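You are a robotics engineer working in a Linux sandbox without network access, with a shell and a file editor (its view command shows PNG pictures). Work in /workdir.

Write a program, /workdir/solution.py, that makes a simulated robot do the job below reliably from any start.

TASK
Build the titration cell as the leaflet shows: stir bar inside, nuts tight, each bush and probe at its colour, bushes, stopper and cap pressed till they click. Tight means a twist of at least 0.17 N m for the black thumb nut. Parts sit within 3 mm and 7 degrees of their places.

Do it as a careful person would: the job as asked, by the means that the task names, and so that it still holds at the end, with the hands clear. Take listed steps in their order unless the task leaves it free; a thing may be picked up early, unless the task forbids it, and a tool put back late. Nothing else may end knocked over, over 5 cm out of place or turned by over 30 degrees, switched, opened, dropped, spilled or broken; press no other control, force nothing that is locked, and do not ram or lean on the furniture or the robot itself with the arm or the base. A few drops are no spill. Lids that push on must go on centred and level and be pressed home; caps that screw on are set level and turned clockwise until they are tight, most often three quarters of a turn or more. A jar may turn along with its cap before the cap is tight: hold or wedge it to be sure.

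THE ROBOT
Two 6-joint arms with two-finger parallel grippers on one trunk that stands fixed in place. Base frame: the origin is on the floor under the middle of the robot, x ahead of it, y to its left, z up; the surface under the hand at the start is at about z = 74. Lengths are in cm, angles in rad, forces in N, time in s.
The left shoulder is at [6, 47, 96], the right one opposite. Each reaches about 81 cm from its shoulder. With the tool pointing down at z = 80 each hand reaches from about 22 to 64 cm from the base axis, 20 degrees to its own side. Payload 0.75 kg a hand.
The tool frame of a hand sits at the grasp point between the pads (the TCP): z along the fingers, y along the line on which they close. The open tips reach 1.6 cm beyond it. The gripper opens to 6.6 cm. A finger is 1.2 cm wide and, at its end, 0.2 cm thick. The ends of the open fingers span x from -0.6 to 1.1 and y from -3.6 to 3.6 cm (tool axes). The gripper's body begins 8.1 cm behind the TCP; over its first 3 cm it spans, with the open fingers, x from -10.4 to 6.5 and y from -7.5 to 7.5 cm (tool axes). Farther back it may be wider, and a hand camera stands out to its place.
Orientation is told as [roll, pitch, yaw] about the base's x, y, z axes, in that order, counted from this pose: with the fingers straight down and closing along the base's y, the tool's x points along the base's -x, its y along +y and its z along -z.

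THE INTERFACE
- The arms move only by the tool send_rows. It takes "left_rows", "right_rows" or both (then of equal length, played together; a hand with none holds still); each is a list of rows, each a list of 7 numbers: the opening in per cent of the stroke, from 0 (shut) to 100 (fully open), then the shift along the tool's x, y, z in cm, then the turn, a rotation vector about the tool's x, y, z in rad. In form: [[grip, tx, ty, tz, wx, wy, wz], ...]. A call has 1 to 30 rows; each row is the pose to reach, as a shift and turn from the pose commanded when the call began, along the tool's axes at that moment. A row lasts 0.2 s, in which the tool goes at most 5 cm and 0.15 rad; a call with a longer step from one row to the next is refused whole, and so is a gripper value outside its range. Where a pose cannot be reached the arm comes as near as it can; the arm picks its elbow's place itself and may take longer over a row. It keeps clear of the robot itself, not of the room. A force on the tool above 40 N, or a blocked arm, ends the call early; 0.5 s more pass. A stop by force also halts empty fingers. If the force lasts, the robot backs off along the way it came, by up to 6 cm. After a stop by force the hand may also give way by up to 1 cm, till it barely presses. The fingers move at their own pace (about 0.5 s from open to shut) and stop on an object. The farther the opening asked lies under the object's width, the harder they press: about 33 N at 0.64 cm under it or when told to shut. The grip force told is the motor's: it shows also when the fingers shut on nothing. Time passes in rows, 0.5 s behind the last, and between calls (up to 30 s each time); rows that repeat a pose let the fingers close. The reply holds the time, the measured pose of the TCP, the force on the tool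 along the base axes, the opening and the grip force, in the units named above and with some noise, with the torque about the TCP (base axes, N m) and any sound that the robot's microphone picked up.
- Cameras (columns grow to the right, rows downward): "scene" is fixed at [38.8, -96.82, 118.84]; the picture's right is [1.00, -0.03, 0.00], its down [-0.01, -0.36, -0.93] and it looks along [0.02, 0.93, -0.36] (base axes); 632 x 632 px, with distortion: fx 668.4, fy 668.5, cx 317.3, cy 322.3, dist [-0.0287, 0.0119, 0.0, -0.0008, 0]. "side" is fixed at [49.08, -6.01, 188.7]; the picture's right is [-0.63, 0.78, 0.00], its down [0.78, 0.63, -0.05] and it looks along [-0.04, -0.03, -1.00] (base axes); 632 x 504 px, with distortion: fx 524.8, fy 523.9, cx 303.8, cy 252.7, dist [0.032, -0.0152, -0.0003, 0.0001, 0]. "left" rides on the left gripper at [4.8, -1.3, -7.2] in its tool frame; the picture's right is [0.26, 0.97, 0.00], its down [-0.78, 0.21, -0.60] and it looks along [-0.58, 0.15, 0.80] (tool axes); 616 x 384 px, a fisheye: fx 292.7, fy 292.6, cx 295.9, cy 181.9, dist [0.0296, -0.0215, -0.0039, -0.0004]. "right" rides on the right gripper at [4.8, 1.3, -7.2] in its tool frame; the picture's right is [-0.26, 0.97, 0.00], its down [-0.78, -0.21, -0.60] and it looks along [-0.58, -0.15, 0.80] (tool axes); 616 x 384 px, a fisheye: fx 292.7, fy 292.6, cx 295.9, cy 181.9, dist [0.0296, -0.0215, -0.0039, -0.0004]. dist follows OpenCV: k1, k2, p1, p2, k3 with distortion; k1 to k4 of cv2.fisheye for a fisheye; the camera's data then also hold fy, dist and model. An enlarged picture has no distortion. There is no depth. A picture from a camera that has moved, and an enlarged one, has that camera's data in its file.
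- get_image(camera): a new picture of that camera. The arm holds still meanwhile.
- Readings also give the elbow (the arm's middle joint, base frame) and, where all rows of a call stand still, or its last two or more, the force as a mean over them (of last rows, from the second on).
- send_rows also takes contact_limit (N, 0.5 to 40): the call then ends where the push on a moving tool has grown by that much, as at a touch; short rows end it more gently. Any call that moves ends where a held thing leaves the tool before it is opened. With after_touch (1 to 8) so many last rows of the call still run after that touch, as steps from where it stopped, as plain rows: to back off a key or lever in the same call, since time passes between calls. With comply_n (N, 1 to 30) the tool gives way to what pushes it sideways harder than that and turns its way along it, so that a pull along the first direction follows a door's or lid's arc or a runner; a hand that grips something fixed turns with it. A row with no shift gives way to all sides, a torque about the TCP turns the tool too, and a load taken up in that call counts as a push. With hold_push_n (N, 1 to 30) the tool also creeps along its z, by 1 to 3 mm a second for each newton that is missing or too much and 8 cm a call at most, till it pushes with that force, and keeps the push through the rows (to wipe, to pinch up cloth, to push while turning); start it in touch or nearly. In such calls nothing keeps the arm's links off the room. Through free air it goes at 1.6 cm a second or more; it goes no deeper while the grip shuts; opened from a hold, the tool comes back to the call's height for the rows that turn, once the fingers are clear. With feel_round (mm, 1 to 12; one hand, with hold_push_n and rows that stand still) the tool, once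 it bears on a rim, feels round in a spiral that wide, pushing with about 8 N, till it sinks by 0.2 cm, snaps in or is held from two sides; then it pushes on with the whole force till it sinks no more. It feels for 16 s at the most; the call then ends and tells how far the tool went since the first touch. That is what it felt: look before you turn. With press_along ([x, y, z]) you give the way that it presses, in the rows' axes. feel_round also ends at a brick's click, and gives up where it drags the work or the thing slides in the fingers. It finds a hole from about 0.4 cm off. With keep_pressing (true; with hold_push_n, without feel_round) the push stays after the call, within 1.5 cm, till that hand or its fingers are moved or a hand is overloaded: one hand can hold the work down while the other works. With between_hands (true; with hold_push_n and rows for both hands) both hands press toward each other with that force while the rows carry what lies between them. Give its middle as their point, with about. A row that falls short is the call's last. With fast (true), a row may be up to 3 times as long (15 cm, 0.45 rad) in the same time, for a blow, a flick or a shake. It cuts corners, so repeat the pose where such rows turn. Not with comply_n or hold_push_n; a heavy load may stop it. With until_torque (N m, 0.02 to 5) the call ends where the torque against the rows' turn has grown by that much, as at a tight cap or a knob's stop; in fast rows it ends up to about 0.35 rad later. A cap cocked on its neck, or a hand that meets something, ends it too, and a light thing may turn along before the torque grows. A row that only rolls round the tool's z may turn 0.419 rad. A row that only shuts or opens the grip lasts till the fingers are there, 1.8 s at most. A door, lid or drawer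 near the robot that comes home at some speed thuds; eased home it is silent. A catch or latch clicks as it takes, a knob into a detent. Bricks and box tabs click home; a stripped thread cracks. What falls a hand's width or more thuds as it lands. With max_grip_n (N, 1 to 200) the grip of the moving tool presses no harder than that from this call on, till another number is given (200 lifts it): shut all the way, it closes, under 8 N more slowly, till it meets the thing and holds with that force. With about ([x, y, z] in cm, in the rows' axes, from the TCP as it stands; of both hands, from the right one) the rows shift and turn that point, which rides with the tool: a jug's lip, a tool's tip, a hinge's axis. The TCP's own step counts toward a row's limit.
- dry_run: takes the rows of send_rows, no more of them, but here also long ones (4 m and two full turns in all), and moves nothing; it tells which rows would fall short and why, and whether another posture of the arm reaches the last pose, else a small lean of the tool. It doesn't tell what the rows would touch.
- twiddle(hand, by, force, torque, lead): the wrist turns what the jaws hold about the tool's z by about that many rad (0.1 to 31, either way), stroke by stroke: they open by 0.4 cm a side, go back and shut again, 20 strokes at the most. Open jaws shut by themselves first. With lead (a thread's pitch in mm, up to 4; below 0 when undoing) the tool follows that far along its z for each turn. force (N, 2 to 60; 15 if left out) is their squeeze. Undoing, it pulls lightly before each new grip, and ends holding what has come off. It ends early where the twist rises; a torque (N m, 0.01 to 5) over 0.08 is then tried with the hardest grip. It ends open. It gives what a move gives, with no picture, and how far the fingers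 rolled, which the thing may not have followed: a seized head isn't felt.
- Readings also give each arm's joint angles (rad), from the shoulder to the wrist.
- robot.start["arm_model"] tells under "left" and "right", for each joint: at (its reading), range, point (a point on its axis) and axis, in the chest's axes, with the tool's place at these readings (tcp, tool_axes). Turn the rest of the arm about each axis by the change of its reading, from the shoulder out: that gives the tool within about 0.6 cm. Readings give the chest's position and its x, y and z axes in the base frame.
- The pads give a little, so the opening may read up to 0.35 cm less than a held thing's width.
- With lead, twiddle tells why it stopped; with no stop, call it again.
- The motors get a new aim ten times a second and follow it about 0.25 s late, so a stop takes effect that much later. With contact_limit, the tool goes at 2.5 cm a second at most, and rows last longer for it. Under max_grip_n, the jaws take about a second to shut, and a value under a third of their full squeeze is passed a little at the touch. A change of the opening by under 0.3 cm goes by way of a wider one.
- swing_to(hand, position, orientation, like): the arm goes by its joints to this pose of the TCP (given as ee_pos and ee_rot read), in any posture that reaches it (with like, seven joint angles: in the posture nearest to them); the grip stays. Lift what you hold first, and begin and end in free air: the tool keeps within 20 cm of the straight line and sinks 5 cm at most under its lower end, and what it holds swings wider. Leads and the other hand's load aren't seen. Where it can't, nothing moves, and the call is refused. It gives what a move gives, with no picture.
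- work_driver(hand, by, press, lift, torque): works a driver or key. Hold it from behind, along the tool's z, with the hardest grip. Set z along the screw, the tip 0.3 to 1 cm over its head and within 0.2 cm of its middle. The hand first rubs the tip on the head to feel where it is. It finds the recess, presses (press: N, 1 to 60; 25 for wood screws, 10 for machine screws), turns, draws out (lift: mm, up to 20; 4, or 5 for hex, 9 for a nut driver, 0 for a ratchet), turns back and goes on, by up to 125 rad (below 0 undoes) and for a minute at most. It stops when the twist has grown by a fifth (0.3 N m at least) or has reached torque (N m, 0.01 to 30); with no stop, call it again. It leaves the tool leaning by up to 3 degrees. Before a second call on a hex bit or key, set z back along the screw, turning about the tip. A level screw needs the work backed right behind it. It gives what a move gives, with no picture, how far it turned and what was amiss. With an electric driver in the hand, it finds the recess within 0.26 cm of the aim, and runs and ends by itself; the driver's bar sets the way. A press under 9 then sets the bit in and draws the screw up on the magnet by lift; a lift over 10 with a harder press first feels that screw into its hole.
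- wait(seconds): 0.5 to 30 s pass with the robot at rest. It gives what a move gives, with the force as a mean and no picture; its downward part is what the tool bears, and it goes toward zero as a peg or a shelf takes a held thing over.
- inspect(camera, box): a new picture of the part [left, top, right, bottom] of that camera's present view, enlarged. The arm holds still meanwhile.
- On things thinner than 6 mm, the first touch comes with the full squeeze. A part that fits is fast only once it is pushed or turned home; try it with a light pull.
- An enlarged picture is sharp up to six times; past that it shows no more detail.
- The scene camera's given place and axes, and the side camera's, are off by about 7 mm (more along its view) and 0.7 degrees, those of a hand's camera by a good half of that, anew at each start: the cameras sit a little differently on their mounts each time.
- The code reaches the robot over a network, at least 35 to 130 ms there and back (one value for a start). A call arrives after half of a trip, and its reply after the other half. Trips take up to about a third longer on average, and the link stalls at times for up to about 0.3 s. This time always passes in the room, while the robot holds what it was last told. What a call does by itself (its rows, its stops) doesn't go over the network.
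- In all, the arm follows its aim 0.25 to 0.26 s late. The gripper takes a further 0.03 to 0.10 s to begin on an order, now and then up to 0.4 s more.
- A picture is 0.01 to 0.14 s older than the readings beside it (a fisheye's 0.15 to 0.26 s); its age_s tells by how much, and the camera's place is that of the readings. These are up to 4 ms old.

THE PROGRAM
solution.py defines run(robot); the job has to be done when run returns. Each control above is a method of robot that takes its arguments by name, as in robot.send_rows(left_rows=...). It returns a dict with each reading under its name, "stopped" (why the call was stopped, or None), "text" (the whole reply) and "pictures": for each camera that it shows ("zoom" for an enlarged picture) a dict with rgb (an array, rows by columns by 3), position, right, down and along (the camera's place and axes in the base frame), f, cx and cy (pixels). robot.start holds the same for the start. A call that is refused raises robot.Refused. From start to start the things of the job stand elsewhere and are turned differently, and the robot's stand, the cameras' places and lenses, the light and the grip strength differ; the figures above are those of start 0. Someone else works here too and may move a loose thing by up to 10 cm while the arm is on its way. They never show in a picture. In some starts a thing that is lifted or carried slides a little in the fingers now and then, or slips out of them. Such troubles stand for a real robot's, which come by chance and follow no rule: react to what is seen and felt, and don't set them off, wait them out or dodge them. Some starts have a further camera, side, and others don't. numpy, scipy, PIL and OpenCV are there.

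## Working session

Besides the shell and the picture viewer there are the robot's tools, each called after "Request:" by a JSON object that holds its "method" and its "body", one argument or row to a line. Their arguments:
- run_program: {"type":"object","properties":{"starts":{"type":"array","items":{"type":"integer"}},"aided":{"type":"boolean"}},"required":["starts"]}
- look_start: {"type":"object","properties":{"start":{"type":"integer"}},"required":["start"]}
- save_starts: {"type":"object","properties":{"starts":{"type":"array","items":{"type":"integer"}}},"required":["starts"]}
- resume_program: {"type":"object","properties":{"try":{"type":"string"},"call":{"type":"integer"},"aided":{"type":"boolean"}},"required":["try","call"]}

Start 0 reads:
time: 0.0
left_ee_pos: [28.42, 4.85, 106.0]
left_ee_rot: [0.017, 0.009, -0.005]
left_ft_force: [0.0, -0.1, -0.1]
left_wrist_torque: [-0.01, 0.0, -0.01]
left_gripper_width: 6.61
left_gripper_force: 0.0
left_joint angles: [1.082, 0.461, 0.0, 0.918, 0.0, 1.782, 1.075]
left_elbow: [14.84, 30.55, 120.3]
right_ee_pos: [35.5, -21.99, 106.6]
right_ee_rot: [-0.011, 0.011, 0.001]
right_ft_force: [-0.4, 0.7, -0.1]
right_wrist_torque: [-0.02, 0.0, 0.02]
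right_gripper_width: 6.6
right_gripper_force: 0.1
right_joint angles: [0.703, 0.103, 0.0, 1.422, -0.002, 1.632, 0.7]
right_elbow: [12.73, -41.22, 125.39]
chest position: [-0.0, -0.01, 96.0]
chest axes: [[1.0, -0.0004, 0.0], [0.0004, 1.0, 0.0], [0.0, 0.0, 1.0]]
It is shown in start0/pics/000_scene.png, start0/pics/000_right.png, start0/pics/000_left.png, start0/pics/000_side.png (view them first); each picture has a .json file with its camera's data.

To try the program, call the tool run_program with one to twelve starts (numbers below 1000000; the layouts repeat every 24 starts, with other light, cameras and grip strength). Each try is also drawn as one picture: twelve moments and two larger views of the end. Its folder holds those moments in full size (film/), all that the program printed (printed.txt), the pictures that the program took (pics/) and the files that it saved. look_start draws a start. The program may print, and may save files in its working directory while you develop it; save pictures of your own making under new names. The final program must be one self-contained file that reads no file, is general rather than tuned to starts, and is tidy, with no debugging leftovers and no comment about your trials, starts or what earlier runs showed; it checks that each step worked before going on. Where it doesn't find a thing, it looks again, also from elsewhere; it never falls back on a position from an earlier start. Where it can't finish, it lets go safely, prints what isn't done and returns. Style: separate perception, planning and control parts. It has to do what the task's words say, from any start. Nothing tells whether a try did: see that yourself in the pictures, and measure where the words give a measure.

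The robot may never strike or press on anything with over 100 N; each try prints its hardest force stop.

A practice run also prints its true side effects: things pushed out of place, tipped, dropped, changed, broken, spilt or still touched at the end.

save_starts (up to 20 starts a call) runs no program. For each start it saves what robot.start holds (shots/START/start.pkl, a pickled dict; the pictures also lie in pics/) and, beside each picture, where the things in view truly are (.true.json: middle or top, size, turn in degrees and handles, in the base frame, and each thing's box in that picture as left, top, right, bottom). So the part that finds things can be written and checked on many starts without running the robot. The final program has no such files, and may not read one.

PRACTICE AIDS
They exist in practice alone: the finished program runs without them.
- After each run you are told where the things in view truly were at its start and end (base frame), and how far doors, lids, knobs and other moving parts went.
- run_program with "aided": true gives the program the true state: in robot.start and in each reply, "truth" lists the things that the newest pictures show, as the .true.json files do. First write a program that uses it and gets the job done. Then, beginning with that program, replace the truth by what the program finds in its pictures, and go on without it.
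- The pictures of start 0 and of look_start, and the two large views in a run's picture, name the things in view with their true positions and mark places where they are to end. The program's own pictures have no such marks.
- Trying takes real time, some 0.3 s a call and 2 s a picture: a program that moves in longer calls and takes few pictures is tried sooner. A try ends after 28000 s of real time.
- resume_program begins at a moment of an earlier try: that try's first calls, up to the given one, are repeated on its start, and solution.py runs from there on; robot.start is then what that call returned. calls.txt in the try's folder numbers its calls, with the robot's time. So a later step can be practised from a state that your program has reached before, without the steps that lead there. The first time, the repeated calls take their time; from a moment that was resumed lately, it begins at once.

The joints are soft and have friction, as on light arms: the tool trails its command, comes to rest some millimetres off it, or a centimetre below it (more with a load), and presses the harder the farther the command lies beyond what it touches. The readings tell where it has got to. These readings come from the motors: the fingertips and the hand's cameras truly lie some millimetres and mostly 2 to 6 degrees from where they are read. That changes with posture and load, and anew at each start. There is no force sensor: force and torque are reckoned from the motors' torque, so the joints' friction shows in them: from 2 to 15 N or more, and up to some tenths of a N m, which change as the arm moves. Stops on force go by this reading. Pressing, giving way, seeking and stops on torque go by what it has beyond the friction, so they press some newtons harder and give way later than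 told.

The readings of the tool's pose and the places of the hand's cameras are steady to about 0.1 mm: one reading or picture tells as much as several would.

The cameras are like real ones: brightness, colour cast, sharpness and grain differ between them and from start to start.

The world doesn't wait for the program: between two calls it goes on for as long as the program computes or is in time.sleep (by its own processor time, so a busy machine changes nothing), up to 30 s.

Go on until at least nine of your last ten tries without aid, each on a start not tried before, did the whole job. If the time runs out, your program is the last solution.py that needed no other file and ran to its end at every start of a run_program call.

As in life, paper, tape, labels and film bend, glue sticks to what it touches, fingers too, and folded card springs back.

```bash
cd /workdir; ls -laR . | head -100; nproc; free -g; python3 -c "import cv2, numpy, scipy; print(cv2.__version__, numpy.__version__, scipy.__version__)"; python3 --version
```

```text
.:
total 16
drwxr-xr-x  4 agent agent 4096 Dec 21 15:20 .
drwxr-xr-x 22 root  root  4096 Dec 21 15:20 ..
drwxr-xr-x  2 agent agent 4096 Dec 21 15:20 pics
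drwxr-xr-x  3 agent agent 4096 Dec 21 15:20 start0

./pics:
total 8
drwxr-xr-x 2 agent agent 4096 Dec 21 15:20 .
drwxr-xr-x 4 agent agent 4096 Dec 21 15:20 ..

./start0:
total 12
drwxr-xr-x 3 agent agent 4096 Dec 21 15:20 .
drwxr-xr-x 4 agent agent 4096 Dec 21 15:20 ..
drwxr-xr-x 2 agent agent 4096 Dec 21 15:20 pics

./start0/pics:
total 1584
drwxr-xr-x 2 agent agent   4096 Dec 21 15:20 .
drwxr-xr-x 3 agent agent   4096 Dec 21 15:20 ..
-rw-r--r-- 1 agent agent    269 Jan  1  1970 000_left.json
-rw-r--r-- 1 agent agent 296494 Jan  1  1970 000_left.png
-rw-r--r-- 1 agent agent    275 Jan  1  1970 000_right.json
-rw-r--r-- 1 agent agent 326960 Jan  1  1970 000_right.png
-rw-r--r-- 1 agent agent    271 Jan  1  1970 000_scene.json
-rw-r--r-- 1 agent agent 521677 Jan  1  1970 000_scene.png
-rw-r--r-- 1 agent agent    273 Jan  1  1970 000_side.json
-rw-r--r-- 1 agent agent 443909 Jan  1  1970 000_side.png
2
               total        used        free      shared  buff/cache   available
Mem:               3           0           3           0           0           3
Swap:              0           0           0
4.12.0 2.3.5 1.16.1
Python 3.13.15
```

View /workdir/start0/pics/000_scene.png

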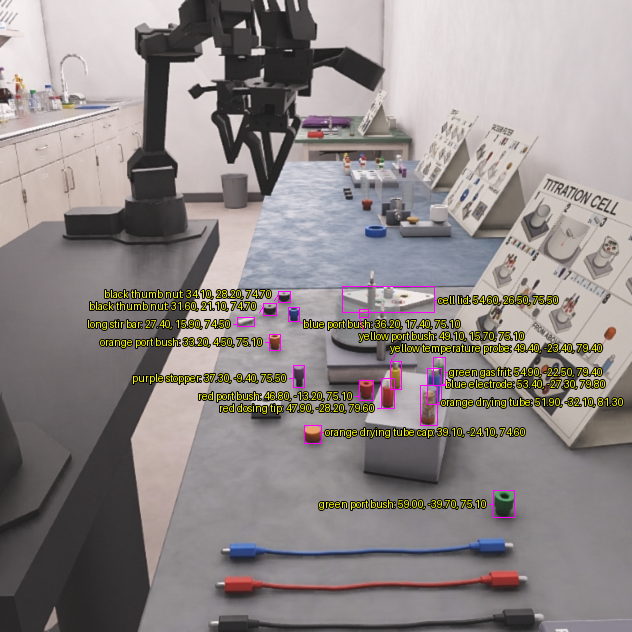

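View /workdir/start0/pics/000_side.png

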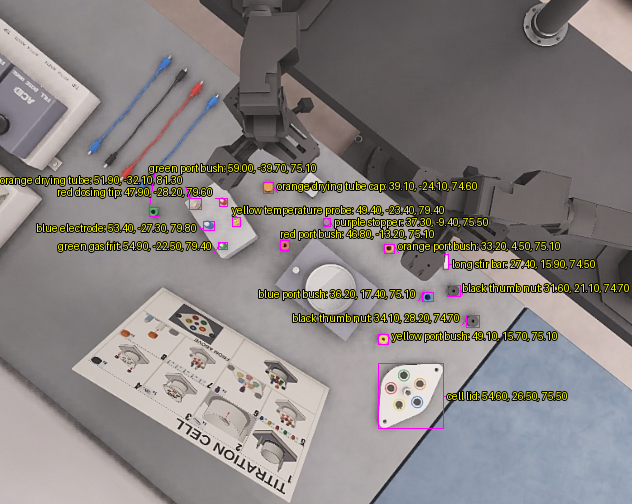

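View /workdir/start0/pics/000_left.png

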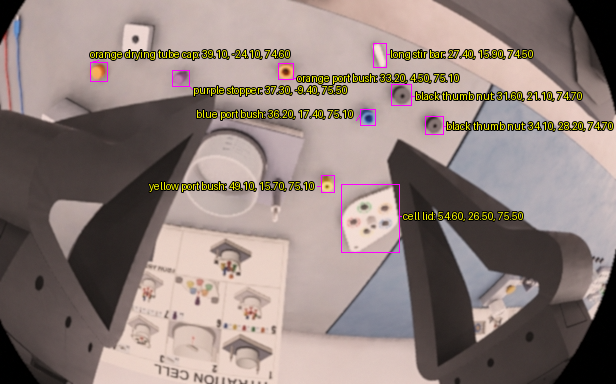

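View /workdir/start0/pics/000_right.png

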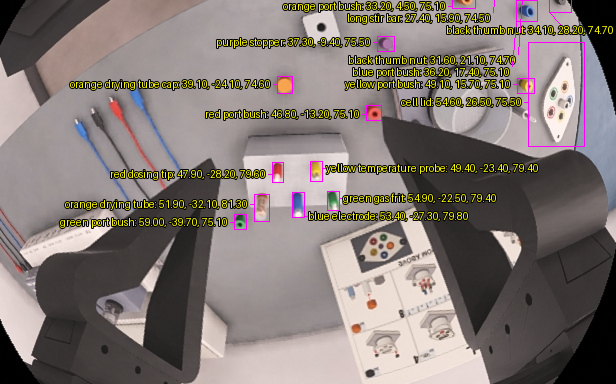

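Request:
{"method": "save_starts", "body": {
  "starts": [0,1,2,3,4,5,6,7,8,9,10,11]
}}

```text
shots/0: start.pkl, pics/000_scene.true.json, pics/000_right.true.json, pics/000_left.true.json, pics/000_side.true.json
shots/1: start.pkl, pics/000_scene.true.json, pics/000_right.true.json, pics/000_left.true.json, pics/000_side.true.json
shots/2: start.pkl, pics/000_scene.true.json, pics/000_right.true.json, pics/000_left.true.json, pics/000_side.true.json
shots/3: start.pkl, pics/000_scene.true.json, pics/000_right.true.json, pics/000_left.true.json, pics/000_side.true.json
shots/4: start.pkl, pics/000_scene.true.json, pics/000_right.true.json, pics/000_left.true.json, pics/000_side.true.json
shots/5: start.pkl, pics/000_scene.true.json, pics/000_right.true.json, pics/000_left.true.json, pics/000_side.true.json
shots/6: start.pkl, pics/000_scene.true.json, pics/000_right.true.json, pics/000_left.true.json, pics/000_side.true.json
shots/7: start.pkl, pics/000_scene.true.json, pics/000_right.true.json, pics/000_left.true.json, pics/000_side.true.json
shots/8: start.pkl, pics/000_scene.true.json, pics/000_right.true.json, pics/000_left.true.json, pics/000_side.true.json
shots/9: start.pkl, pics/000_scene.true.json, pics/000_right.true.json, pics/000_left.true.json, pics/000_side.true.json
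shots/10: start.pkl, pics/000_scene.true.json, pics/000_right.true.json, pics/000_left.true.json, pics/000_side.true.json
shots/11: start.pkl, pics/000_scene.true.json, pics/000_right.true.json, pics/000_left.true.json, pics/000_side.true.json
```

```bash
cd /workdir; cat start0/pics/*.json; ls -R shots | head -50
```

```text
{"position": [23.54, 3.46, 113.26], "right": [-0.2493, 0.9683, 0.0189], "down": [0.7829, 0.19, 0.5924], "along": [0.57, 0.1626, -0.8054], "f": 292.7, "cx": 295.9, "cy": 181.9, "fy": 292.6, "dist": [0.0296, -0.0215, -0.0039, -0.0004], "model": "fisheye", "age_s": 0.178}{"position": [30.82, -20.7, 113.82], "right": [0.2556, 0.9667, -0.0134], "down": [0.783, -0.1988, 0.5894], "along": [0.5672, -0.1612, -0.8078], "f": 292.7, "cx": 295.9, "cy": 181.9, "fy": 292.6, "dist": [0.0296, -0.0215, -0.0039, -0.0004], "model": "fisheye", "age_s": 0.223}{"position": [38.8, -96.82, 118.84], "right": [0.9997, -0.0257, 0.0], "down": [-0.0094, -0.3642, -0.9313], "along": [0.0239, 0.931, -0.3643], "f": 668.4, "cx": 317.3, "cy": 322.3, "fy": 668.5, "dist": [-0.0287, 0.0119, 0.0, -0.0008, 0], "model": "radial", "age_s": 0.024}{"position": [49.08, -6.01, 188.7], "right": [-0.6282, 0.7781, 0.0], "down": [0.7772, 0.6275, -0.0467], "along": [-0.0363, -0.0293, -0.9989], "f": 524.8, "cx": 303.8, "cy": 252.7, "fy": 523.9, "dist": [0.032, -0.0152, -0.0003, 0.0001, 0], "model": "radial", "age_s": 0.019}shots:
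0
1
10
11
2
3
4
5
6
7
8
9

shots/0:
pics
start.pkl

shots/0/pics:
000_left.json
000_left.png
000_left.true.json
000_right.json
000_right.png
000_right.true.json
000_scene.json
000_scene.png
000_scene.true.json
000_side.json
000_side.png
000_side.true.json

shots/1:
pics
start.pkl

shots/1/pics:
000_left.json
000_left.png
000_left.true.json
000_right.json
000_right.png
000_right.true.json
000_scene.json
000_scene.png
000_scene.true.json
000_side.json
000_side.png
000_side.true.json
```

Request:
{"method": "save_starts", "body": {
  "starts": [12,13,14,15,16,17,18,19,20,21,22,23]
}}

```text
shots/12: start.pkl, pics/000_scene.true.json, pics/000_right.true.json, pics/000_left.true.json, pics/000_side.true.json
shots/13: start.pkl, pics/000_scene.true.json, pics/000_right.true.json, pics/000_left.true.json, pics/000_side.true.json
shots/14: start.pkl, pics/000_scene.true.json, pics/000_right.true.json, pics/000_left.true.json, pics/000_side.true.json
shots/15: start.pkl, pics/000_scene.true.json, pics/000_right.true.json, pics/000_left.true.json, pics/000_side.true.json
shots/16: start.pkl, pics/000_scene.true.json, pics/000_right.true.json, pics/000_left.true.json, pics/000_side.true.json
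shots/17: start.pkl, pics/000_scene.true.json, pics/000_right.true.json, pics/000_left.true.json, pics/000_side.true.json
shots/18: start.pkl, pics/000_scene.true.json, pics/000_right.true.json, pics/000_left.true.json, pics/000_side.true.json
shots/19: start.pkl, pics/000_scene.true.json, pics/000_right.true.json, pics/000_left.true.json, pics/000_side.true.json
shots/20: start.pkl, pics/000_scene.true.json, pics/000_right.true.json, pics/000_left.true.json, pics/000_side.true.json
shots/21: start.pkl, pics/000_scene.true.json, pics/000_right.true.json, pics/000_left.true.json, pics/000_side.true.json
shots/22: start.pkl, pics/000_scene.true.json, pics/000_right.true.json, pics/000_left.true.json, pics/000_side.true.json
shots/23: start.pkl, pics/000_scene.true.json, pics/000_right.true.json, pics/000_left.true.json, pics/000_side.true.json
```

```bash
cd /workdir; cat shots/0/pics/000_side.true.json; echo; python3 -c "
import pickle
s=pickle.load(open('shots/0/start.pkl','rb'))
for k,v in s.items():
    if k=='pictures':
        for c,p in v.items(): print(c,{a:(b if a!='rgb' else b.shape) for a,b in p.items()})
    else: print(k,':',v)
"
```

```text
{"time_s": 0.0, "things": [{"name": "long stir bar", "centre": [27.4, 15.9, 74.5], "size": [3.4, 0.9, 0.9], "yaw": 41.0, "tilt": 0, "foot_top_z": [74.0, 74.9], "box": [443, 254, 448, 269]}, {"name": "cell lid", "centre": [54.6, 26.5, 75.5], "size": [18.2, 10.8, 3.0], "yaw": -7.0, "tilt": 0, "foot_top_z": [74.0, 77.0], "box": [378, 363, 443, 428]}, {"name": "blue electrode", "centre": [53.4, -27.3, 79.8], "size": [1.5, 1.5, 10.4], "yaw": -107.0, "tilt": 0, "foot_top_z": [74.6, 85.0], "box": [203, 221, 214, 230]}, {"name": "yellow temperature probe", "centre": [49.4, -23.4, 79.4], "size": [1.4, 1.4, 9.6], "yaw": -107.0, "tilt":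 0, "foot_top_z": [74.6, 84.2], "box": [232, 217, 240, 226]}, {"name": "red dosing tip", "centre": [47.9, -28.2, 79.6], "size": [1.4, 1.4, 9.2], "yaw": -107.0, "tilt": 0, "foot_top_z": [75.0, 84.2], "box": [219, 198, 227, 206]}, {"name": "green gas frit", "centre": [54.9, -22.5, 79.4], "size": [1.4, 1.4, 9.6], "yaw": -107.0, "tilt": 0, "foot_top_z": [74.6, 84.2], "box": [218, 242, 227, 249]}, {"name": "orange drying tube", "centre": [51.9, -32.1, 81.3], "size": [1.6, 1.6, 7.4], "yaw": -107.0, "tilt": 0, "foot_top_z": [77.6, 85.0], "box": [189, 198, 201, 209]}, {"name": "black thumb nut", "centre": [34.1, 28.2, 74.7], "size": [2.5, 2.5, 1.5], "yaw": -102.0, "tilt": 0, "foot_top_z": [74.0, 75.5], "box": [466, 315, 479, 327]}, {"name": "black thumb nut", "centre": [31.6, 21.1, 74.7], "size": [2.5, 2.5, 1.5], "yaw": 143.0, "tilt": 0, "foot_top_z": [74.0, 75.5], "box": [447, 285, 460, 296]}, {"name": "blue port bush", "centre": [36.2, 17.4, 75.1], "size": [2.0, 1.9, 2.2], "yaw": -122.0, "tilt": 0, "foot_top_z": [74.0, 76.2], "box": [422, 292, 433, 301]}, {"name": "yellow port bush", "centre": [49.1, 15.7, 75.1], "size": [2.0, 1.9, 2.2], "yaw": -141.0, "tilt": 0, "foot_top_z": [74.0, 76.2], "box": [378, 334, 388, 344]}, {"name": "red port bush", "centre": [46.8, -13.2, 75.1], "size": [2.0, 1.9, 2.2], "yaw": 161.0, "tilt": 0, "foot_top_z": [74.0, 76.2], "box": [280, 240, 289, 250]}, {"name": "green port bush", "centre": [59.0, -39.7, 75.1], "size": [2.0, 1.9, 2.2], "yaw": -51.0, "tilt": 0, "foot_top_z": [74.0, 76.2], "box": [149, 207, 159, 216]}, {"name": "orange port bush", "centre": [33.2, 4.5, 75.1], "size": [2.0, 1.9, 2.2], "yaw": -75.0, "tilt": 0, "foot_top_z": [74.0, 76.2], "box": [384, 244, 394, 253]}, {"name": "orange drying tube cap", "centre": [39.1, -24.1, 74.6], "size":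 [2.2, 2.2, 1.3], "yaw": 71.0, "tilt": 0, "foot_top_z": [74.0, 75.3], "box": [263, 182, 273, 193]}, {"name": "purple stopper", "centre": [37.3, -9.4, 75.5], "size": [1.6, 1.6, 3.0], "yaw": 72.0, "tilt": 0, "foot_top_z": [74.0, 77.0], "box": [323, 218, 330, 226]}]}
stopped : None
text : time: 0.0
left_ee_pos: [28.42, 4.85, 106.0]
left_ee_rot: [0.017, 0.009, -0.005]
left_ft_force: [0.0, -0.1, -0.1]
left_wrist_torque: [-0.01, 0.0, -0.01]
left_gripper_width: 6.61
left_gripper_force: 0.0
left_joint angles: [1.082, 0.461, 0.0, 0.918, 0.0, 1.782, 1.075]
left_elbow: [14.84, 30.55, 120.3]
right_ee_pos: [35.5, -21.99, 106.6]
right_ee_rot: [-0.011, 0.011, 0.001]
right_ft_force: [-0.4, 0.7, -0.1]
right_wrist_torque: [-0.02, 0.0, 0.02]
right_gripper_width: 6.6
right_gripper_force: 0.1
right_joint angles: [0.703, 0.103, 0.0, 1.422, -0.002, 1.632, 0.7]
right_elbow: [12.73, -41.22, 125.39]
chest position: [-0.0, -0.01, 96.0]
chest axes: [[1.0, -0.0004, 0.0], [0.0004, 1.0, 0.0], [0.0, 0.0, 1.0]]
time : 0.0
left_ee_pos : [28.42, 4.85, 106.0]
left_ee_rot : [0.017, 0.009, -0.005]
left_ft_force : [0.0, -0.1, -0.1]
left_wrist_torque : [-0.01, 0.0, -0.01]
left_gripper_width : 6.61
left_gripper_force : 0.0
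left_joint angles : [1.082, 0.461, 0.0, 0.918, 0.0, 1.782, 1.075]
left_elbow : [14.84, 30.55, 120.3]
right_ee_pos : [35.5, -21.99, 106.6]
right_ee_rot : [-0.011, 0.011, 0.001]
right_ft_force : [-0.4, 0.7, -0.1]
right_wrist_torque : [-0.02, 0.0, 0.02]
right_gripper_width : 6.6
right_gripper_force : 0.1
right_joint angles : [0.703, 0.103, 0.0, 1.422, -0.002, 1.632, 0.7]
right_elbow : [12.73, -41.22, 125.39]
chest position : [-0.0, -0.01, 96.0]
chest axes : [[1.0, -0.0004, 0.0], [0.0004, 1.0, 0.0], [0.0, 0.0, 1.0]]
scene {'position': array([ 38.8 , -96.82, 118.84]), 'right': array([ 0.9997, -0.0257,  0.    ]), 'down': array([-0.0094, -0.3642, -0.9313]), 'along': array([ 0.0239,  0.931 , -0.3643]), 'f': 668.4, 'cx': 317.3, 'cy': 322.3, 'fy': 668.5, 'dist': array([-0.0287,  0.0119,  0.    , -0.0008,  0.    ]), 'model': 'radial', 'age_s': 0.024, 'rgb': (632, 632, 3)}
right {'position': array([ 30.82, -20.7 , 113.82]), 'right': array([ 0.2556,  0.9667, -0.0134]), 'down': array([ 0.783 , -0.1988,  0.5894]), 'along': array([ 0.5672, -0.1612, -0.8078]), 'f': 292.7, 'cx': 295.9, 'cy': 181.9, 'fy': 292.6, 'dist': array([ 0.0296, -0.0215, -0.0039, -0.0004]), 'model': 'fisheye', 'age_s': 0.223, 'rgb': (384, 616, 3)}
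left {'position': array([ 23.54,   3.46, 113.26]), 'right': array([-0.2493,  0.9683,  0.0189]), 'down': array([0.7829, 0.19  , 0.5924]), 'along': array([ 0.57  ,  0.1626, -0.8054]), 'f': 292.7, 'cx': 295.9, 'cy': 181.9, 'fy': 292.6, 'dist': array([ 0.0296, -0.0215, -0.0039, -0.0004]), 'model': 'fisheye', 'age_s': 0.178, 'rgb': (384, 616, 3)}
side {'position': array([ 49.08,  -6.01, 188.7 ]), 'right': array([-0.6282,  0.7781,  0.    ]), 'down': array([ 0.7772,  0.6275, -0.0467]), 'along': array([-0.0363, -0.0293, -0.9989]), 'f': 524.8, 'cx': 303.8, 'cy': 252.7, 'fy': 523.9, 'dist': array([ 0.032 , -0.0152, -0.0003,  0.0001,  0.    ]), 'model': 'radial', 'age_s': 0.019, 'rgb': (504, 632, 3)}
arm_model : {'left': {'at': [1.08176, 0.46024, 0.0, 0.91769, -0.00035, 1.78268, 1.07565], 'range': [[-3.05433, 3.05433], [-1.81514, 1.22173], [0.0, 0.0], [0.03491, 3.10669], [-3.05433, 3.05433], [-1.8326, 2.19911], [-3.05433, 3.05433]], 'point': [[6.0, 47.0, -4.81], [6.0, 47.0, 0.0], [6.0, 47.0, 0.0], [14.77, 30.53, 24.23], [23.99, 13.2, 28.07], [28.6, 4.53, 29.98], [28.51, 4.71, 19.51]], 'axis': [[0.0, 0.0, -1.0], [0.8828, 0.4697, 0.0], [0.0, 0.0, 0.0], [0.8828, 0.4697, 0.0], [-0.461, 0.8665, -0.1916], [0.8828, 0.4698, 0.0004], [0.0086, -0.0169, 0.9998]], 'slides': [False, False, False, False, False, False, False], 'tcp': [28.43, 4.87, 10.01], 'tool_axes': [[-1.0, 0.0052, 0.0079], [0.0053, 0.9998, 0.0169], [-0.0078, 0.0169, -0.9998]]}, 'right': {'at': [0.70337, 0.10315, 0.0, 1.42279, -0.00122, 1.63118, 0.70075], 'range': [[-3.05433, 3.05433], [-1.81514, 1.22173], [0.0, 0.0], [0.03491, 3.10669], [-3.05433, 3.05433], [-1.8326, 2.19911], [-3.05433, 3.05433]], 'point': [[6.0, -47.0, -4.8], [6.0, -47.0, 0.0], [6.0, -47.0, 0.0], [12.87, -41.17, 29.23], [28.11, -28.25, 30.12], [35.73, -21.79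, 30.57], [35.61, -21.9, 20.1]], 'axis': [[0.0, 0.0, 1.0], [-0.6468, 0.7627, 0.0], [0.0, 0.0, 0.0], [-0.6468, 0.7627, 0.0], [0.7619, 0.6461, 0.0448], [-0.6467, 0.7627, -0.0011], [-0.0111, -0.0109, -0.9999]], 'slides': [False, False, False, False, False, False, False], 'tcp': [35.52, -22.0, 10.6], 'tool_axes': [[-0.9999, -0.0017, 0.0103], [-0.0018, 0.9999, -0.0109], [-0.0103, -0.0109, -0.9999]]}}
```

```bash
cd /workdir; mkdir -p v; python3 -c "
from PIL import Image
for cam in ['scene','side','left','right']:
  for g in range(2):
    ims=[Image.open(f'shots/{i}/pics/000_{cam}.png') for i in range(g*12,g*12+12)]
    W=max(i.size[0] for i in ims);H=max(i.size[1] for i in ims)
    M=Image.new('RGB',(W*4,H*3))
    for k,im in enumerate(ims): M.paste(im,((k%4)*W,(k//4)*H))
    M=M.resize((int(W*4*0.75),int(H*3*0.75)),Image.LANCZOS)
    M.save(f'v/m_{cam}{g}.png')
    print(cam,[i.size for i in ims])
"
```

```text
scene [(632, 632), (632, 632), (632, 632), (632, 632), (632, 632), (632, 632), (632, 632), (632, 632), (632, 632), (632, 632), (632, 632), (632, 632)]
scene [(632, 632), (632, 632), (632, 632), (632, 632), (632, 632), (632, 632), (632, 632), (632, 632), (632, 632), (632, 632), (632, 632), (632, 632)]
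side [(632, 504), (632, 504), (632, 504), (632, 504), (632, 504), (632, 504), (632, 504), (632, 504), (632, 504), (632, 504), (632, 504), (632, 504)]
side [(632, 504), (632, 504), (632, 504), (632, 504), (632, 504), (632, 504), (632, 504), (632, 504), (632, 504), (632, 504), (632, 504), (632, 504)]
left [(616, 384), (616, 384), (616, 384), (616, 384), (616, 384), (616, 384), (616, 384), (616, 384), (616, 384), (616, 384), (616, 384), (616, 384)]
left [(616, 384), (616, 384), (616, 384), (616, 384), (616, 384), (616, 384), (616, 384), (616, 384), (616, 384), (616, 384), (616, 384), (616, 384)]
right [(616, 384), (616, 384), (616, 384), (616, 384), (616, 384), (616, 384), (616, 384), (616, 384), (616, 384), (616, 384), (616, 384), (616, 384)]
right [(616, 384), (616, 384), (616, 384), (616, 384), (616, 384), (616, 384), (616, 384), (616, 384), (616, 384), (616, 384), (616, 384), (616, 384)]
```

View /workdir/v/m_scene0.png

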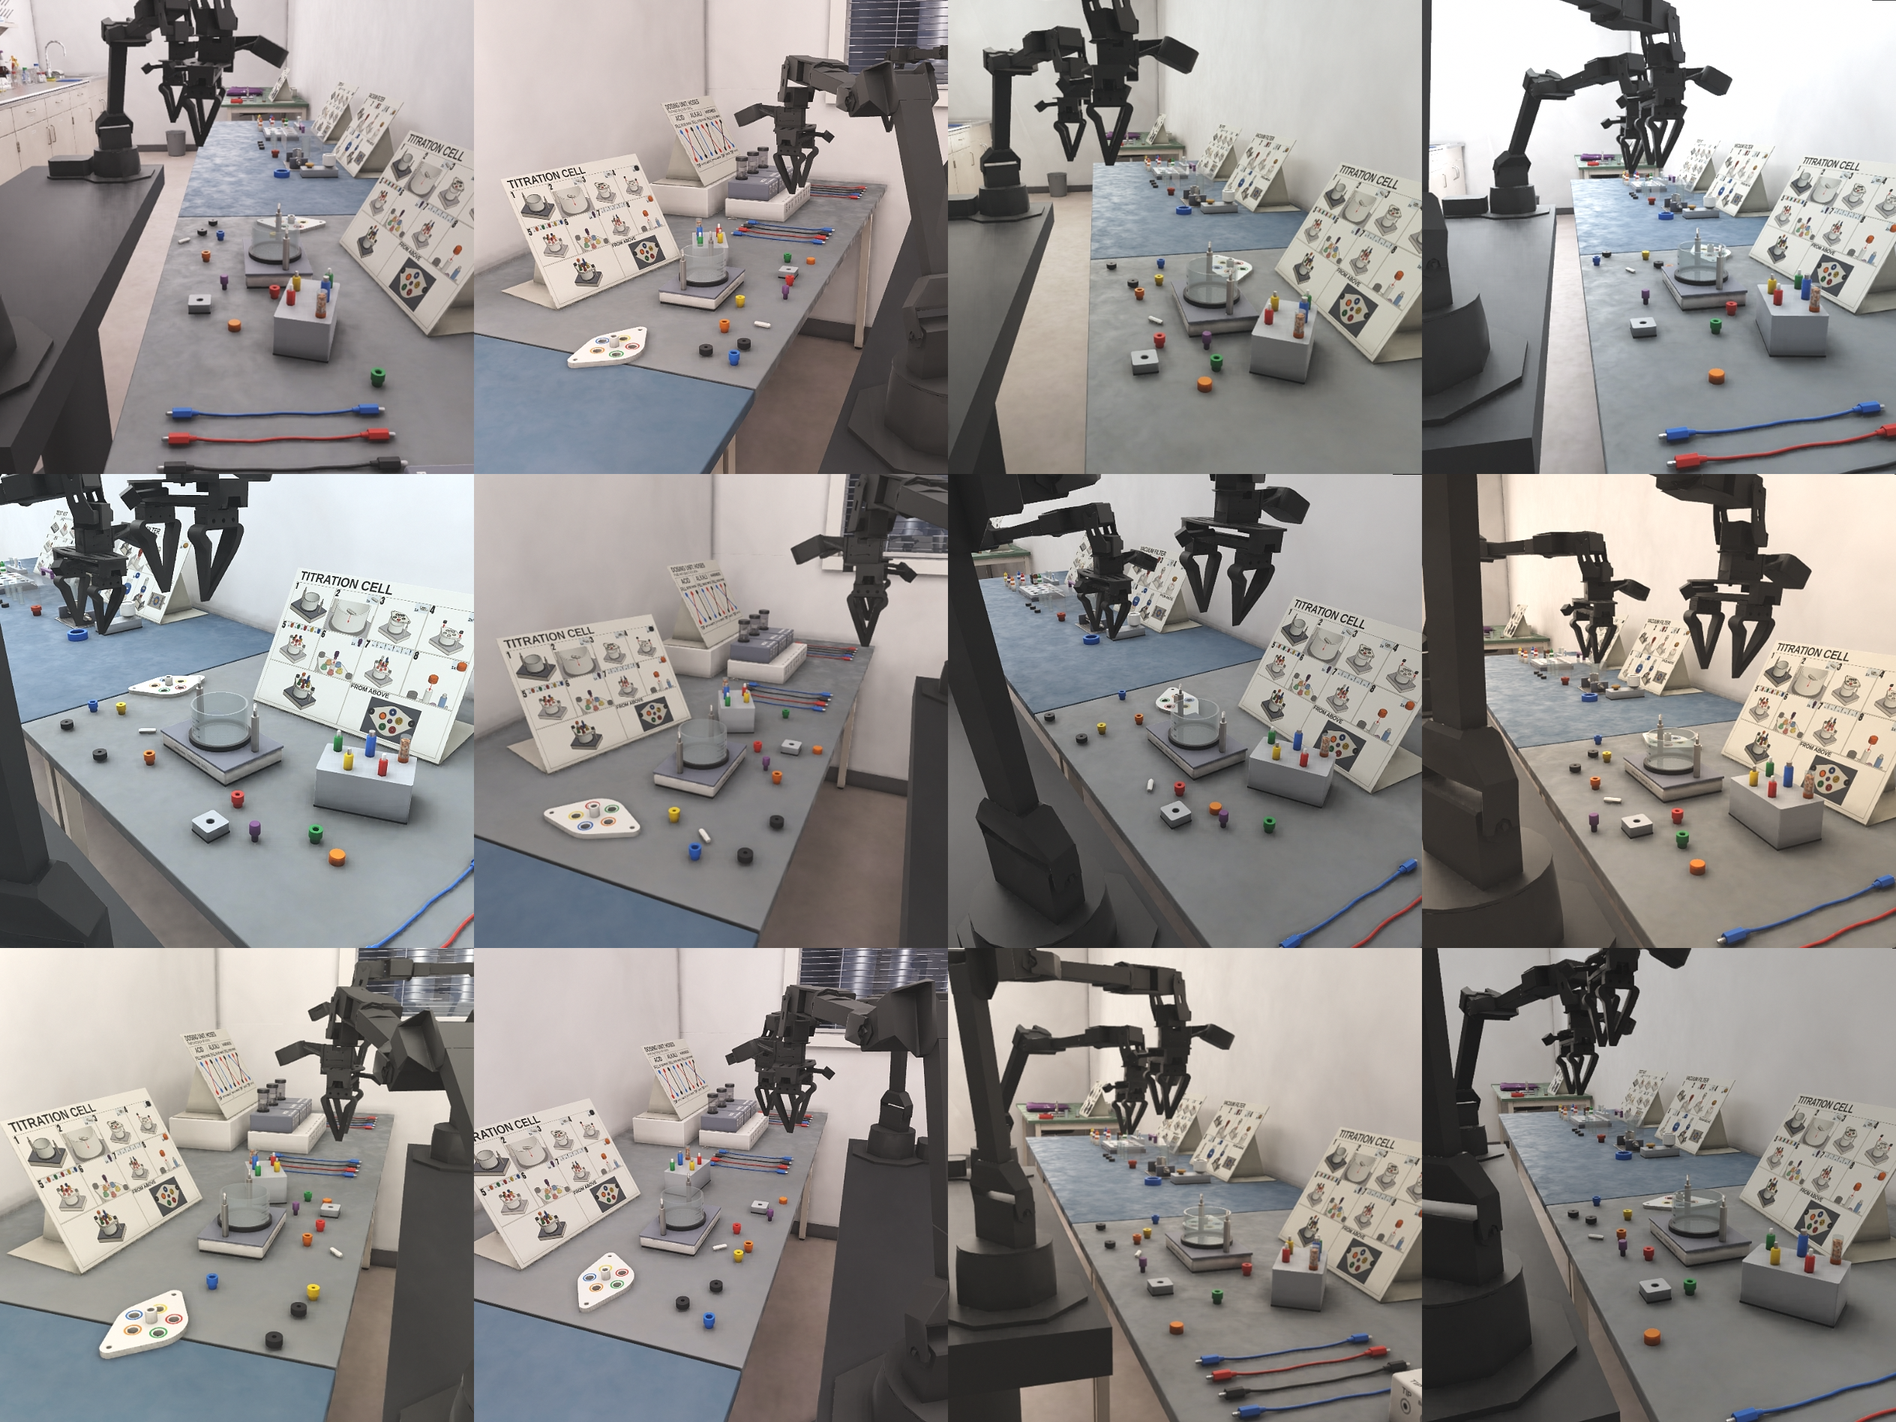

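View /workdir/v/m_side0.png

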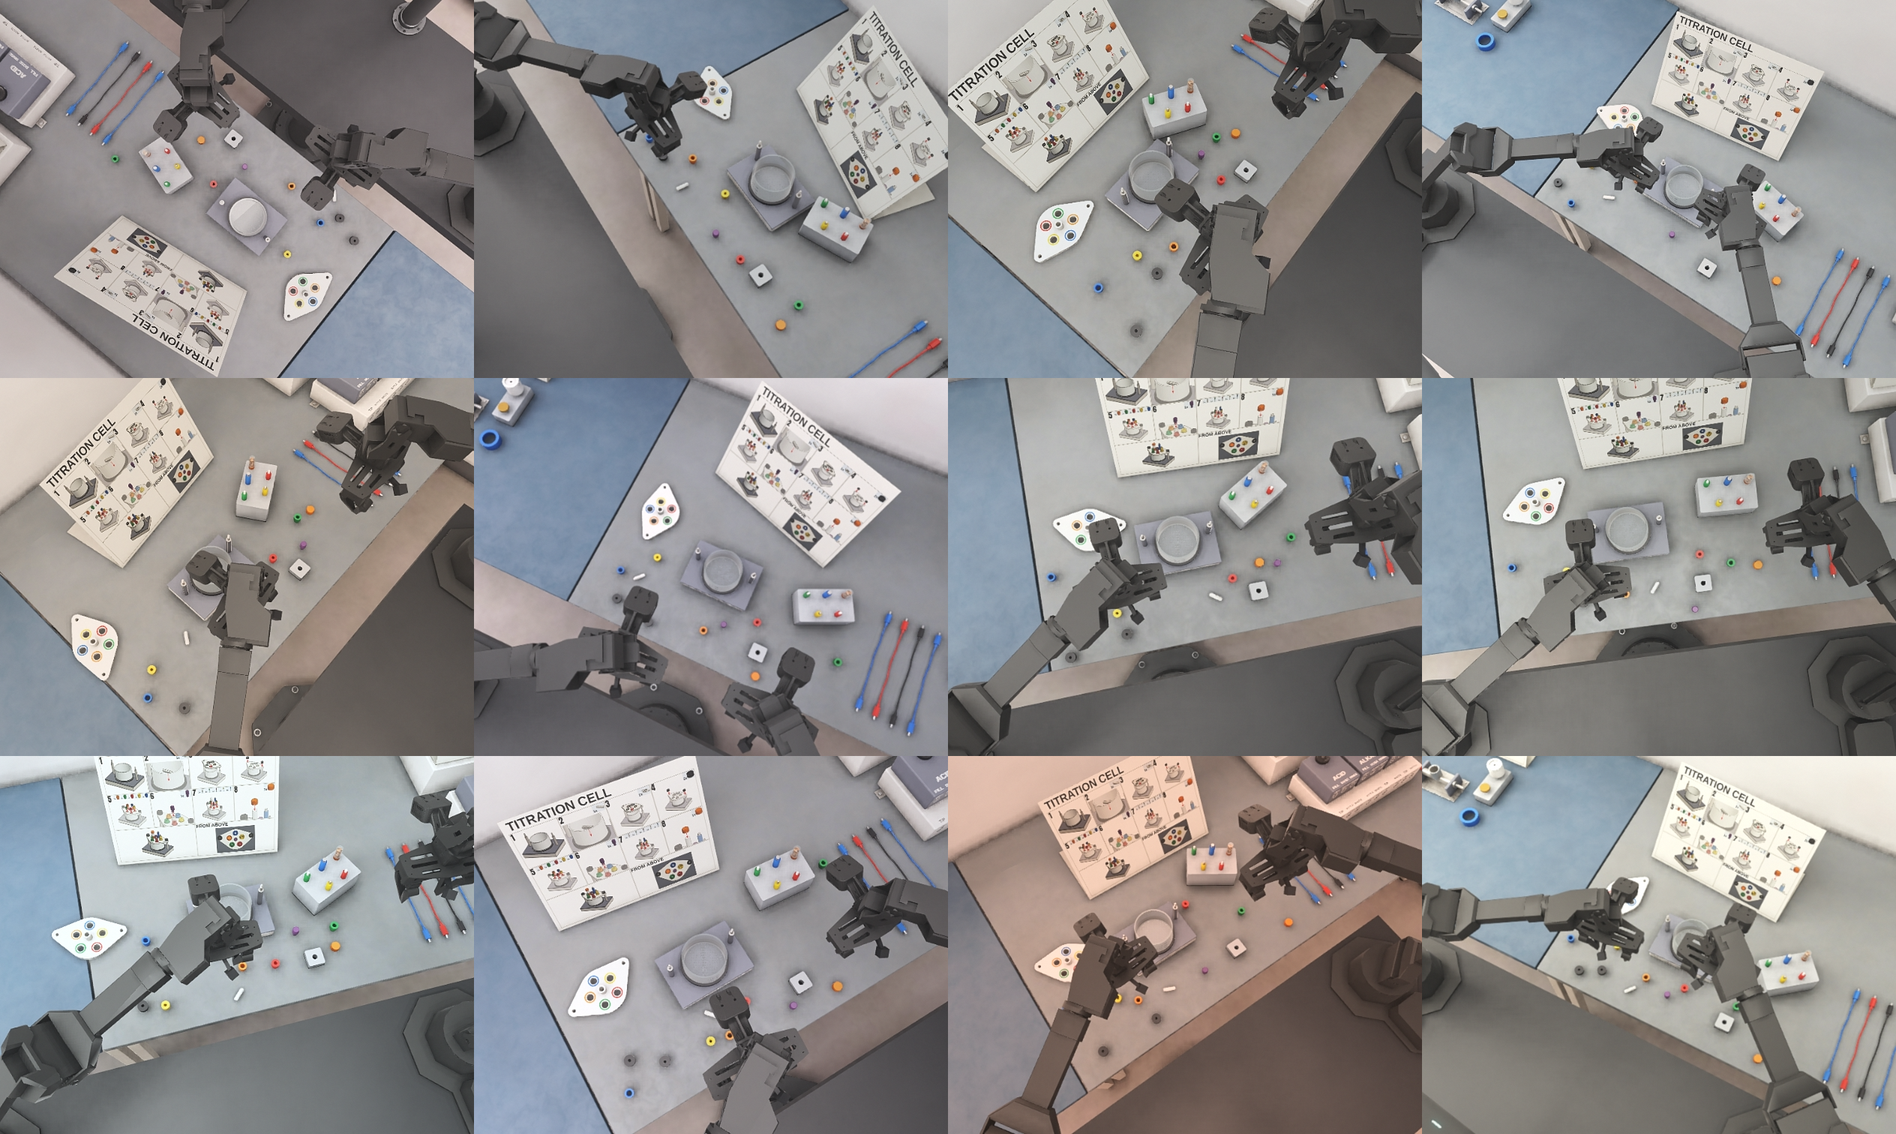

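```bash
cd /workdir; cat > solution.py <<'E'
def run(robot):
    print([a for a in dir(robot) if not a.startswith('_')])
    print(robot.start.keys())
    print(robot.start.get('truth'))
    for box in ([340,115,632,407],[350,120,500,270],[470,130,630,290],[335,200,495,360],[470,230,630,390],[200,260,400,460],[400,330,570,500],[165,230,295,360],[240,400,400,560]):
        r=robot.inspect(camera='scene',box=box)
        z=r['pictures']['zoom']
        print({k:(v if k!='rgb' else v.shape) for k,v in z.items()})
    print(r['text'])
    print(r.keys())
E
```

```text
(no output)
```

Request:
{"method": "run_program", "body": {
  "starts": [4],
  "aided": true
}}

```text
start 4: the program ran to its end; ended at 1 s after 9 calls; force stops 0; side effects: none; picture: runs/003_start4/film.png
truly, at the start (base frame, cm): long stir bar middle [47.0, 10.5, 74.5], turned 144.0 degrees; cell lid middle [62.3, 26.3, 75.5], turned -16.0 degrees; blue electrode middle [63.1, -29.9, 79.8], turned -60.0 degrees; yellow temperature probe middle [57.5, -30.2, 79.4], turned -60.0 degrees; red dosing tip middle [60.0, -34.6, 79.6], turned -60.0 degrees; green gas frit middle [60.6, -25.6, 79.4], turned -60.0 degrees; orange drying tube middle [65.6, -34.2, 81.3], turned -60.0 degrees; black thumb nut middle [35.9, 22.4, 74.7], turned -21.0 degrees; black thumb nut middle [35.4, 7.2, 74.7], turned 168.0 degrees; blue port bush middle [43.5, 26.5, 75.1], turned 161.0 degrees; yellow port bush middle [47.4, 21.5, 75.1], turned 14.0 degrees; red port bush middle [45.0, -19.6, 75.1], turned -62.0 degrees; green port bush middle [47.9, -33.2, 75.1], turned 172.0 degrees; orange port bush middle [41.3, 0.1, 75.1], turned -48.0 degrees; orange drying tube cap middle [47.1,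 -37.9, 74.6], turned -101.0 degrees; purple stopper middle [41.5, -27.6, 75.5], turned -155.0 degrees
truly, at the end (base frame, cm): long stir bar middle [47.0, 10.5, 74.5], turned 144.0 degrees; cell lid middle [62.3, 26.3, 75.5], turned -16.0 degrees; blue electrode middle [63.1, -29.9, 79.8], turned -60.0 degrees; yellow temperature probe middle [57.5, -30.2, 79.4], turned -60.0 degrees; red dosing tip middle [60.0, -34.6, 79.6], turned -60.0 degrees; green gas frit middle [60.6, -25.6, 79.4], turned -60.0 degrees; orange drying tube middle [65.6, -34.2, 81.3], turned -60.0 degrees; black thumb nut middle [35.9, 22.4, 74.7], turned -21.0 degrees; black thumb nut middle [35.4, 7.2, 74.7], turned 168.0 degrees; blue port bush middle [43.5, 26.5, 75.1], turned 161.0 degrees; yellow port bush middle [47.4, 21.5, 75.1], turned 14.0 degrees; red port bush middle [45.0, -19.6, 75.1], turned -62.0 degrees; green port bush middle [47.9, -33.2, 75.1], turned 172.0 degrees; orange port bush middle [41.3, 0.1, 75.1], turned -48.0 degrees; orange drying tube cap middle [47.1, -37.9, 74.6], turned -101.0 degrees; purple stopper middle [41.5, -27.6, 75.5], turned -155.0 degrees
': 0, 'foot_top_z': [74.0, 77.0]}]
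{'position': array([ -0.38, -74.7 , 124.11]), 'right': array([ 0.7708, -0.6371,  0.    ]), 'down': array([-0.2813, -0.3403, -0.8972]), 'along': array([ 0.5716,  0.6916, -0.4415]), 'f': 1575.7, 'cx': -48.9, 'cy': 448.5, 'age_s': 0.125, 'rgb': (632, 632, 3)}
{'position': array([ -0.38, -74.7 , 124.11]), 'right': array([ 0.7708, -0.6371,  0.    ]), 'down': array([-0.2813, -0.3403, -0.8972]), 'along': array([ 0.5716,  0.6916, -0.4415]), 'f': 3076.5, 'cx': -137.0, 'cy': 850.9, 'age_s': 0.102, 'rgb': (632, 632, 3)}
{'position': array([ -0.38, -74.7 , 124.11]), 'right': array([ 0.7708, -0.6371,  0.    ]), 'down': array([-0.2813, -0.3403, -0.8972]), 'along': array([ 0.5716,  0.6916, -0.4415]), 'f': 2862.4, 'cx': -596.5, 'cy': 756.5, 'age_s': 0.089, 'rgb': (632, 632, 3)}
{'position': array([ -0.38, -74.7 , 124.11]), 'right': array([ 0.7708, -0.6371,  0.    ]), 'down': array([-0.2813, -0.3403, -0.8972]), 'along': array([ 0.5716,  0.6916, -0.4415]), 'f': 2890.4, 'cx': -69.8, 'cy': 482.8, 'age_s': 0.065, 'rgb': (632, 632, 3)}
{'position': array([ -0.38, -74.7 , 124.11]), 'right': array([ 0.7708, -0.6371,  0.    ]), 'down': array([-0.2813, -0.3403, -0.8972]), 'along': array([ 0.5716,  0.6916, -0.4415]), 'f': 2869.7, 'cx': -598.0, 'cy': 364.3, 'age_s': 0.118, 'rgb': (632, 632, 3)}
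{'position': array([ -0.38, -74.7 , 124.11]), 'right': array([ 0.7708, -0.6371,  0.    ]), 'down': array([-0.2813, -0.3403, -0.8972]), 'along': array([ 0.5716,  0.6916, -0.4415]), 'f': 2317.5, 'cx': 370.5, 'cy': 196.6, 'age_s': 0.095, 'rgb': (632, 632, 3)}
{'position': array([ -0.38, -74.7 , 124.11]), 'right': array([ 0.7708, -0.6371,  0.    ]), 'down': array([-0.2813, -0.3403, -0.8972]), 'along': array([ 0.5716,  0.6916, -0.4415]), 'f': 2707.1, 'cx': -305.2, 'cy': -27.6, 'age_s': 0.081, 'rgb': (632, 632, 3)}
{'position': array([ -0.38, -74.7 , 124.11]), 'right': array([ 0.7708, -0.6371,  0.    ]), 'down': array([-0.2813, -0.3403, -0.8972]), 'along': array([ 0.5716,  0.6916, -0.4415]), 'f': 3564.9, 'cx': 740.3, 'cy': 448.6, 'age_s': 0.068, 'rgb': (632, 632, 3)}
{'position': array([ -0.38, -74.7 , 124.11]), 'right': array([ 0.7708, -0.6371,  0.    ]), 'down': array([-0.2813, -0.3403, -0.8972]), 'along': array([ 0.5716,  0.6916, -0.4415]), 'f': 2887.3, 'cx': 304.9, 'cy': -305.7, 'age_s': 0.121, 'rgb': (632, 632, 3)}
3.93 times; it has an f, cx and cy of its own
dict_keys(['stopped', 'text', '3.93 times; it has an f, cx and cy of its own', 'truth', 'pictures'])
```

```bash
cd /workdir; ls -R runs/003_start4; head -c 1500 runs/003_start4/printed.txt; cat runs/003_start4/calls.txt
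```

```text
runs/003_start4:
calls.txt
film
film.png
pics
printed.txt
solution.py

runs/003_start4/film:
00_0s.png
01_0s.png
02_0s.png
03_0s.png
04_0s.png
05_0s.png
06_1s.png
07_1s.png
08_1s.png
09_1s.png
10_1s.png
11_1s.png

runs/003_start4/pics:
000_left.json
000_left.png
000_right.json
000_right.png
000_scene.json
000_scene.png
000_side.json
000_side.png
001_zoom.json
001_zoom.png
002_zoom.json
002_zoom.png
003_zoom.json
003_zoom.png
004_zoom.json
004_zoom.png
005_zoom.json
005_zoom.png
006_zoom.json
006_zoom.png
007_zoom.json
007_zoom.png
008_zoom.json
008_zoom.png
009_zoom.json
009_zoom.png
['Refused', 'start']
dict_keys(['stopped', 'text', 'time', 'left_ee_pos', 'left_ee_rot', 'left_ft_force', 'left_wrist_torque', 'left_gripper_width', 'left_gripper_force', 'left_joint angles', 'left_elbow', 'right_ee_pos', 'right_ee_rot', 'right_ft_force', 'right_wrist_torque', 'right_gripper_width', 'right_gripper_force', 'right_joint angles', 'right_elbow', 'chest position', 'chest axes', 'truth', 'pictures', 'arm_model'])
[{'name': 'long stir bar', 'centre': [47.0, 10.5, 74.5], 'size': [3.4, 0.9, 0.9], 'yaw': 144.0, 'tilt': 0, 'foot_top_z': [74.0, 74.9]}, {'name': 'cell lid', 'centre': [62.3, 26.3, 75.5], 'size': [18.2, 10.8, 3.0], 'yaw': -16.0, 'tilt': 0, 'foot_top_z': [74.0, 77.0]}, {'name': 'blue electrode', 'centre': [63.1, -29.9, 79.8], 'size': [1.5, 1.5, 10.4], 'yaw': -60.0, 'tilt': 0, 'foot_top_z': [74.6, 85.0]}, {'name': 'yellow temperature probe', 'centre': [57.5, -30.2, 79.4], 'size': [1.4, 1.4, 9.6], 'yaw': -60.0, 'tilt': 0, 'foot_top_z': [74.6, 84.2]}, {'name': 'red dosing tip', 'centre': [60.0, -34.6, 79.6], 'size': [1.4, 1.4, 9.2], 'yaw': -60.0, 'tilt': 0, 'foot_top_z': [75.0, 84.2]}, {'name': 'green gas frit', 'centre': [60.6, -25.6, 79.4], 'size': [1.4, 1.4, 9.6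], 'yaw': -60.0, 'tilt': 0, 'foot_top_z': [74.6, 84.2]}, {'name': 'orange drying tube', 'centre': [65.6, -34.2, 81.3], 'size': [1.6, 1.6, 7.4], 'yaw': -60.0, 'tilt': 0, 'foot_top_z': [77.6, 85.0]}, {'name': 'black thumb nut', 'centre': [35.9, 22.4, 74.7], 'size': [2.5, 2.5, 1.5], 'yaw': -21.0, 'tilt':1 0.1 s inspect
2 0.2 s inspect
3 0.4 s inspect
4 0.5 s inspect
5 0.6 s inspect
6 0.7 s inspect
7 0.8 s inspect
8 0.9 s inspect
9 1.1 s inspect
```

```bash
cd /workdir; cat > mont.py <<'E'
import sys
from PIL import Image, ImageDraw
def mont(files,out,cols=3,scale=1.0,label=True):
    ims=[Image.open(f).convert('RGB') for f in files]
    W=max(i.size[0] for i in ims);H=max(i.size[1] for i in ims)
    rows=(len(ims)+cols-1)//cols
    M=Image.new('RGB',(W*cols,H*rows))
    d=ImageDraw.Draw(M)
    for k,im in enumerate(ims):
        M.paste(im,((k%cols)*W,(k//cols)*H))
        if label: d.text(((k%cols)*W+4,(k//cols)*H+4),files[k].split('/')[-1],fill=(255,0,255))
    if scale!=1: M=M.resize((int(W*cols*scale),int(H*rows*scale)),Image.LANCZOS)
    M.save(out)
if __name__=='__main__':
    mont(sys.argv[4:],sys.argv[1],int(sys.argv[2]),float(sys.argv[3]))
E
P=runs/003_start4/pics; python3 mont.py v/a.png 2 1.2 $P/00{2,3,4,5}_zoom.png; python3 mont.py v/b.png 2 1.2 $P/00{6,7,8,9}_zoom.png
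```

```text
(no output)
```

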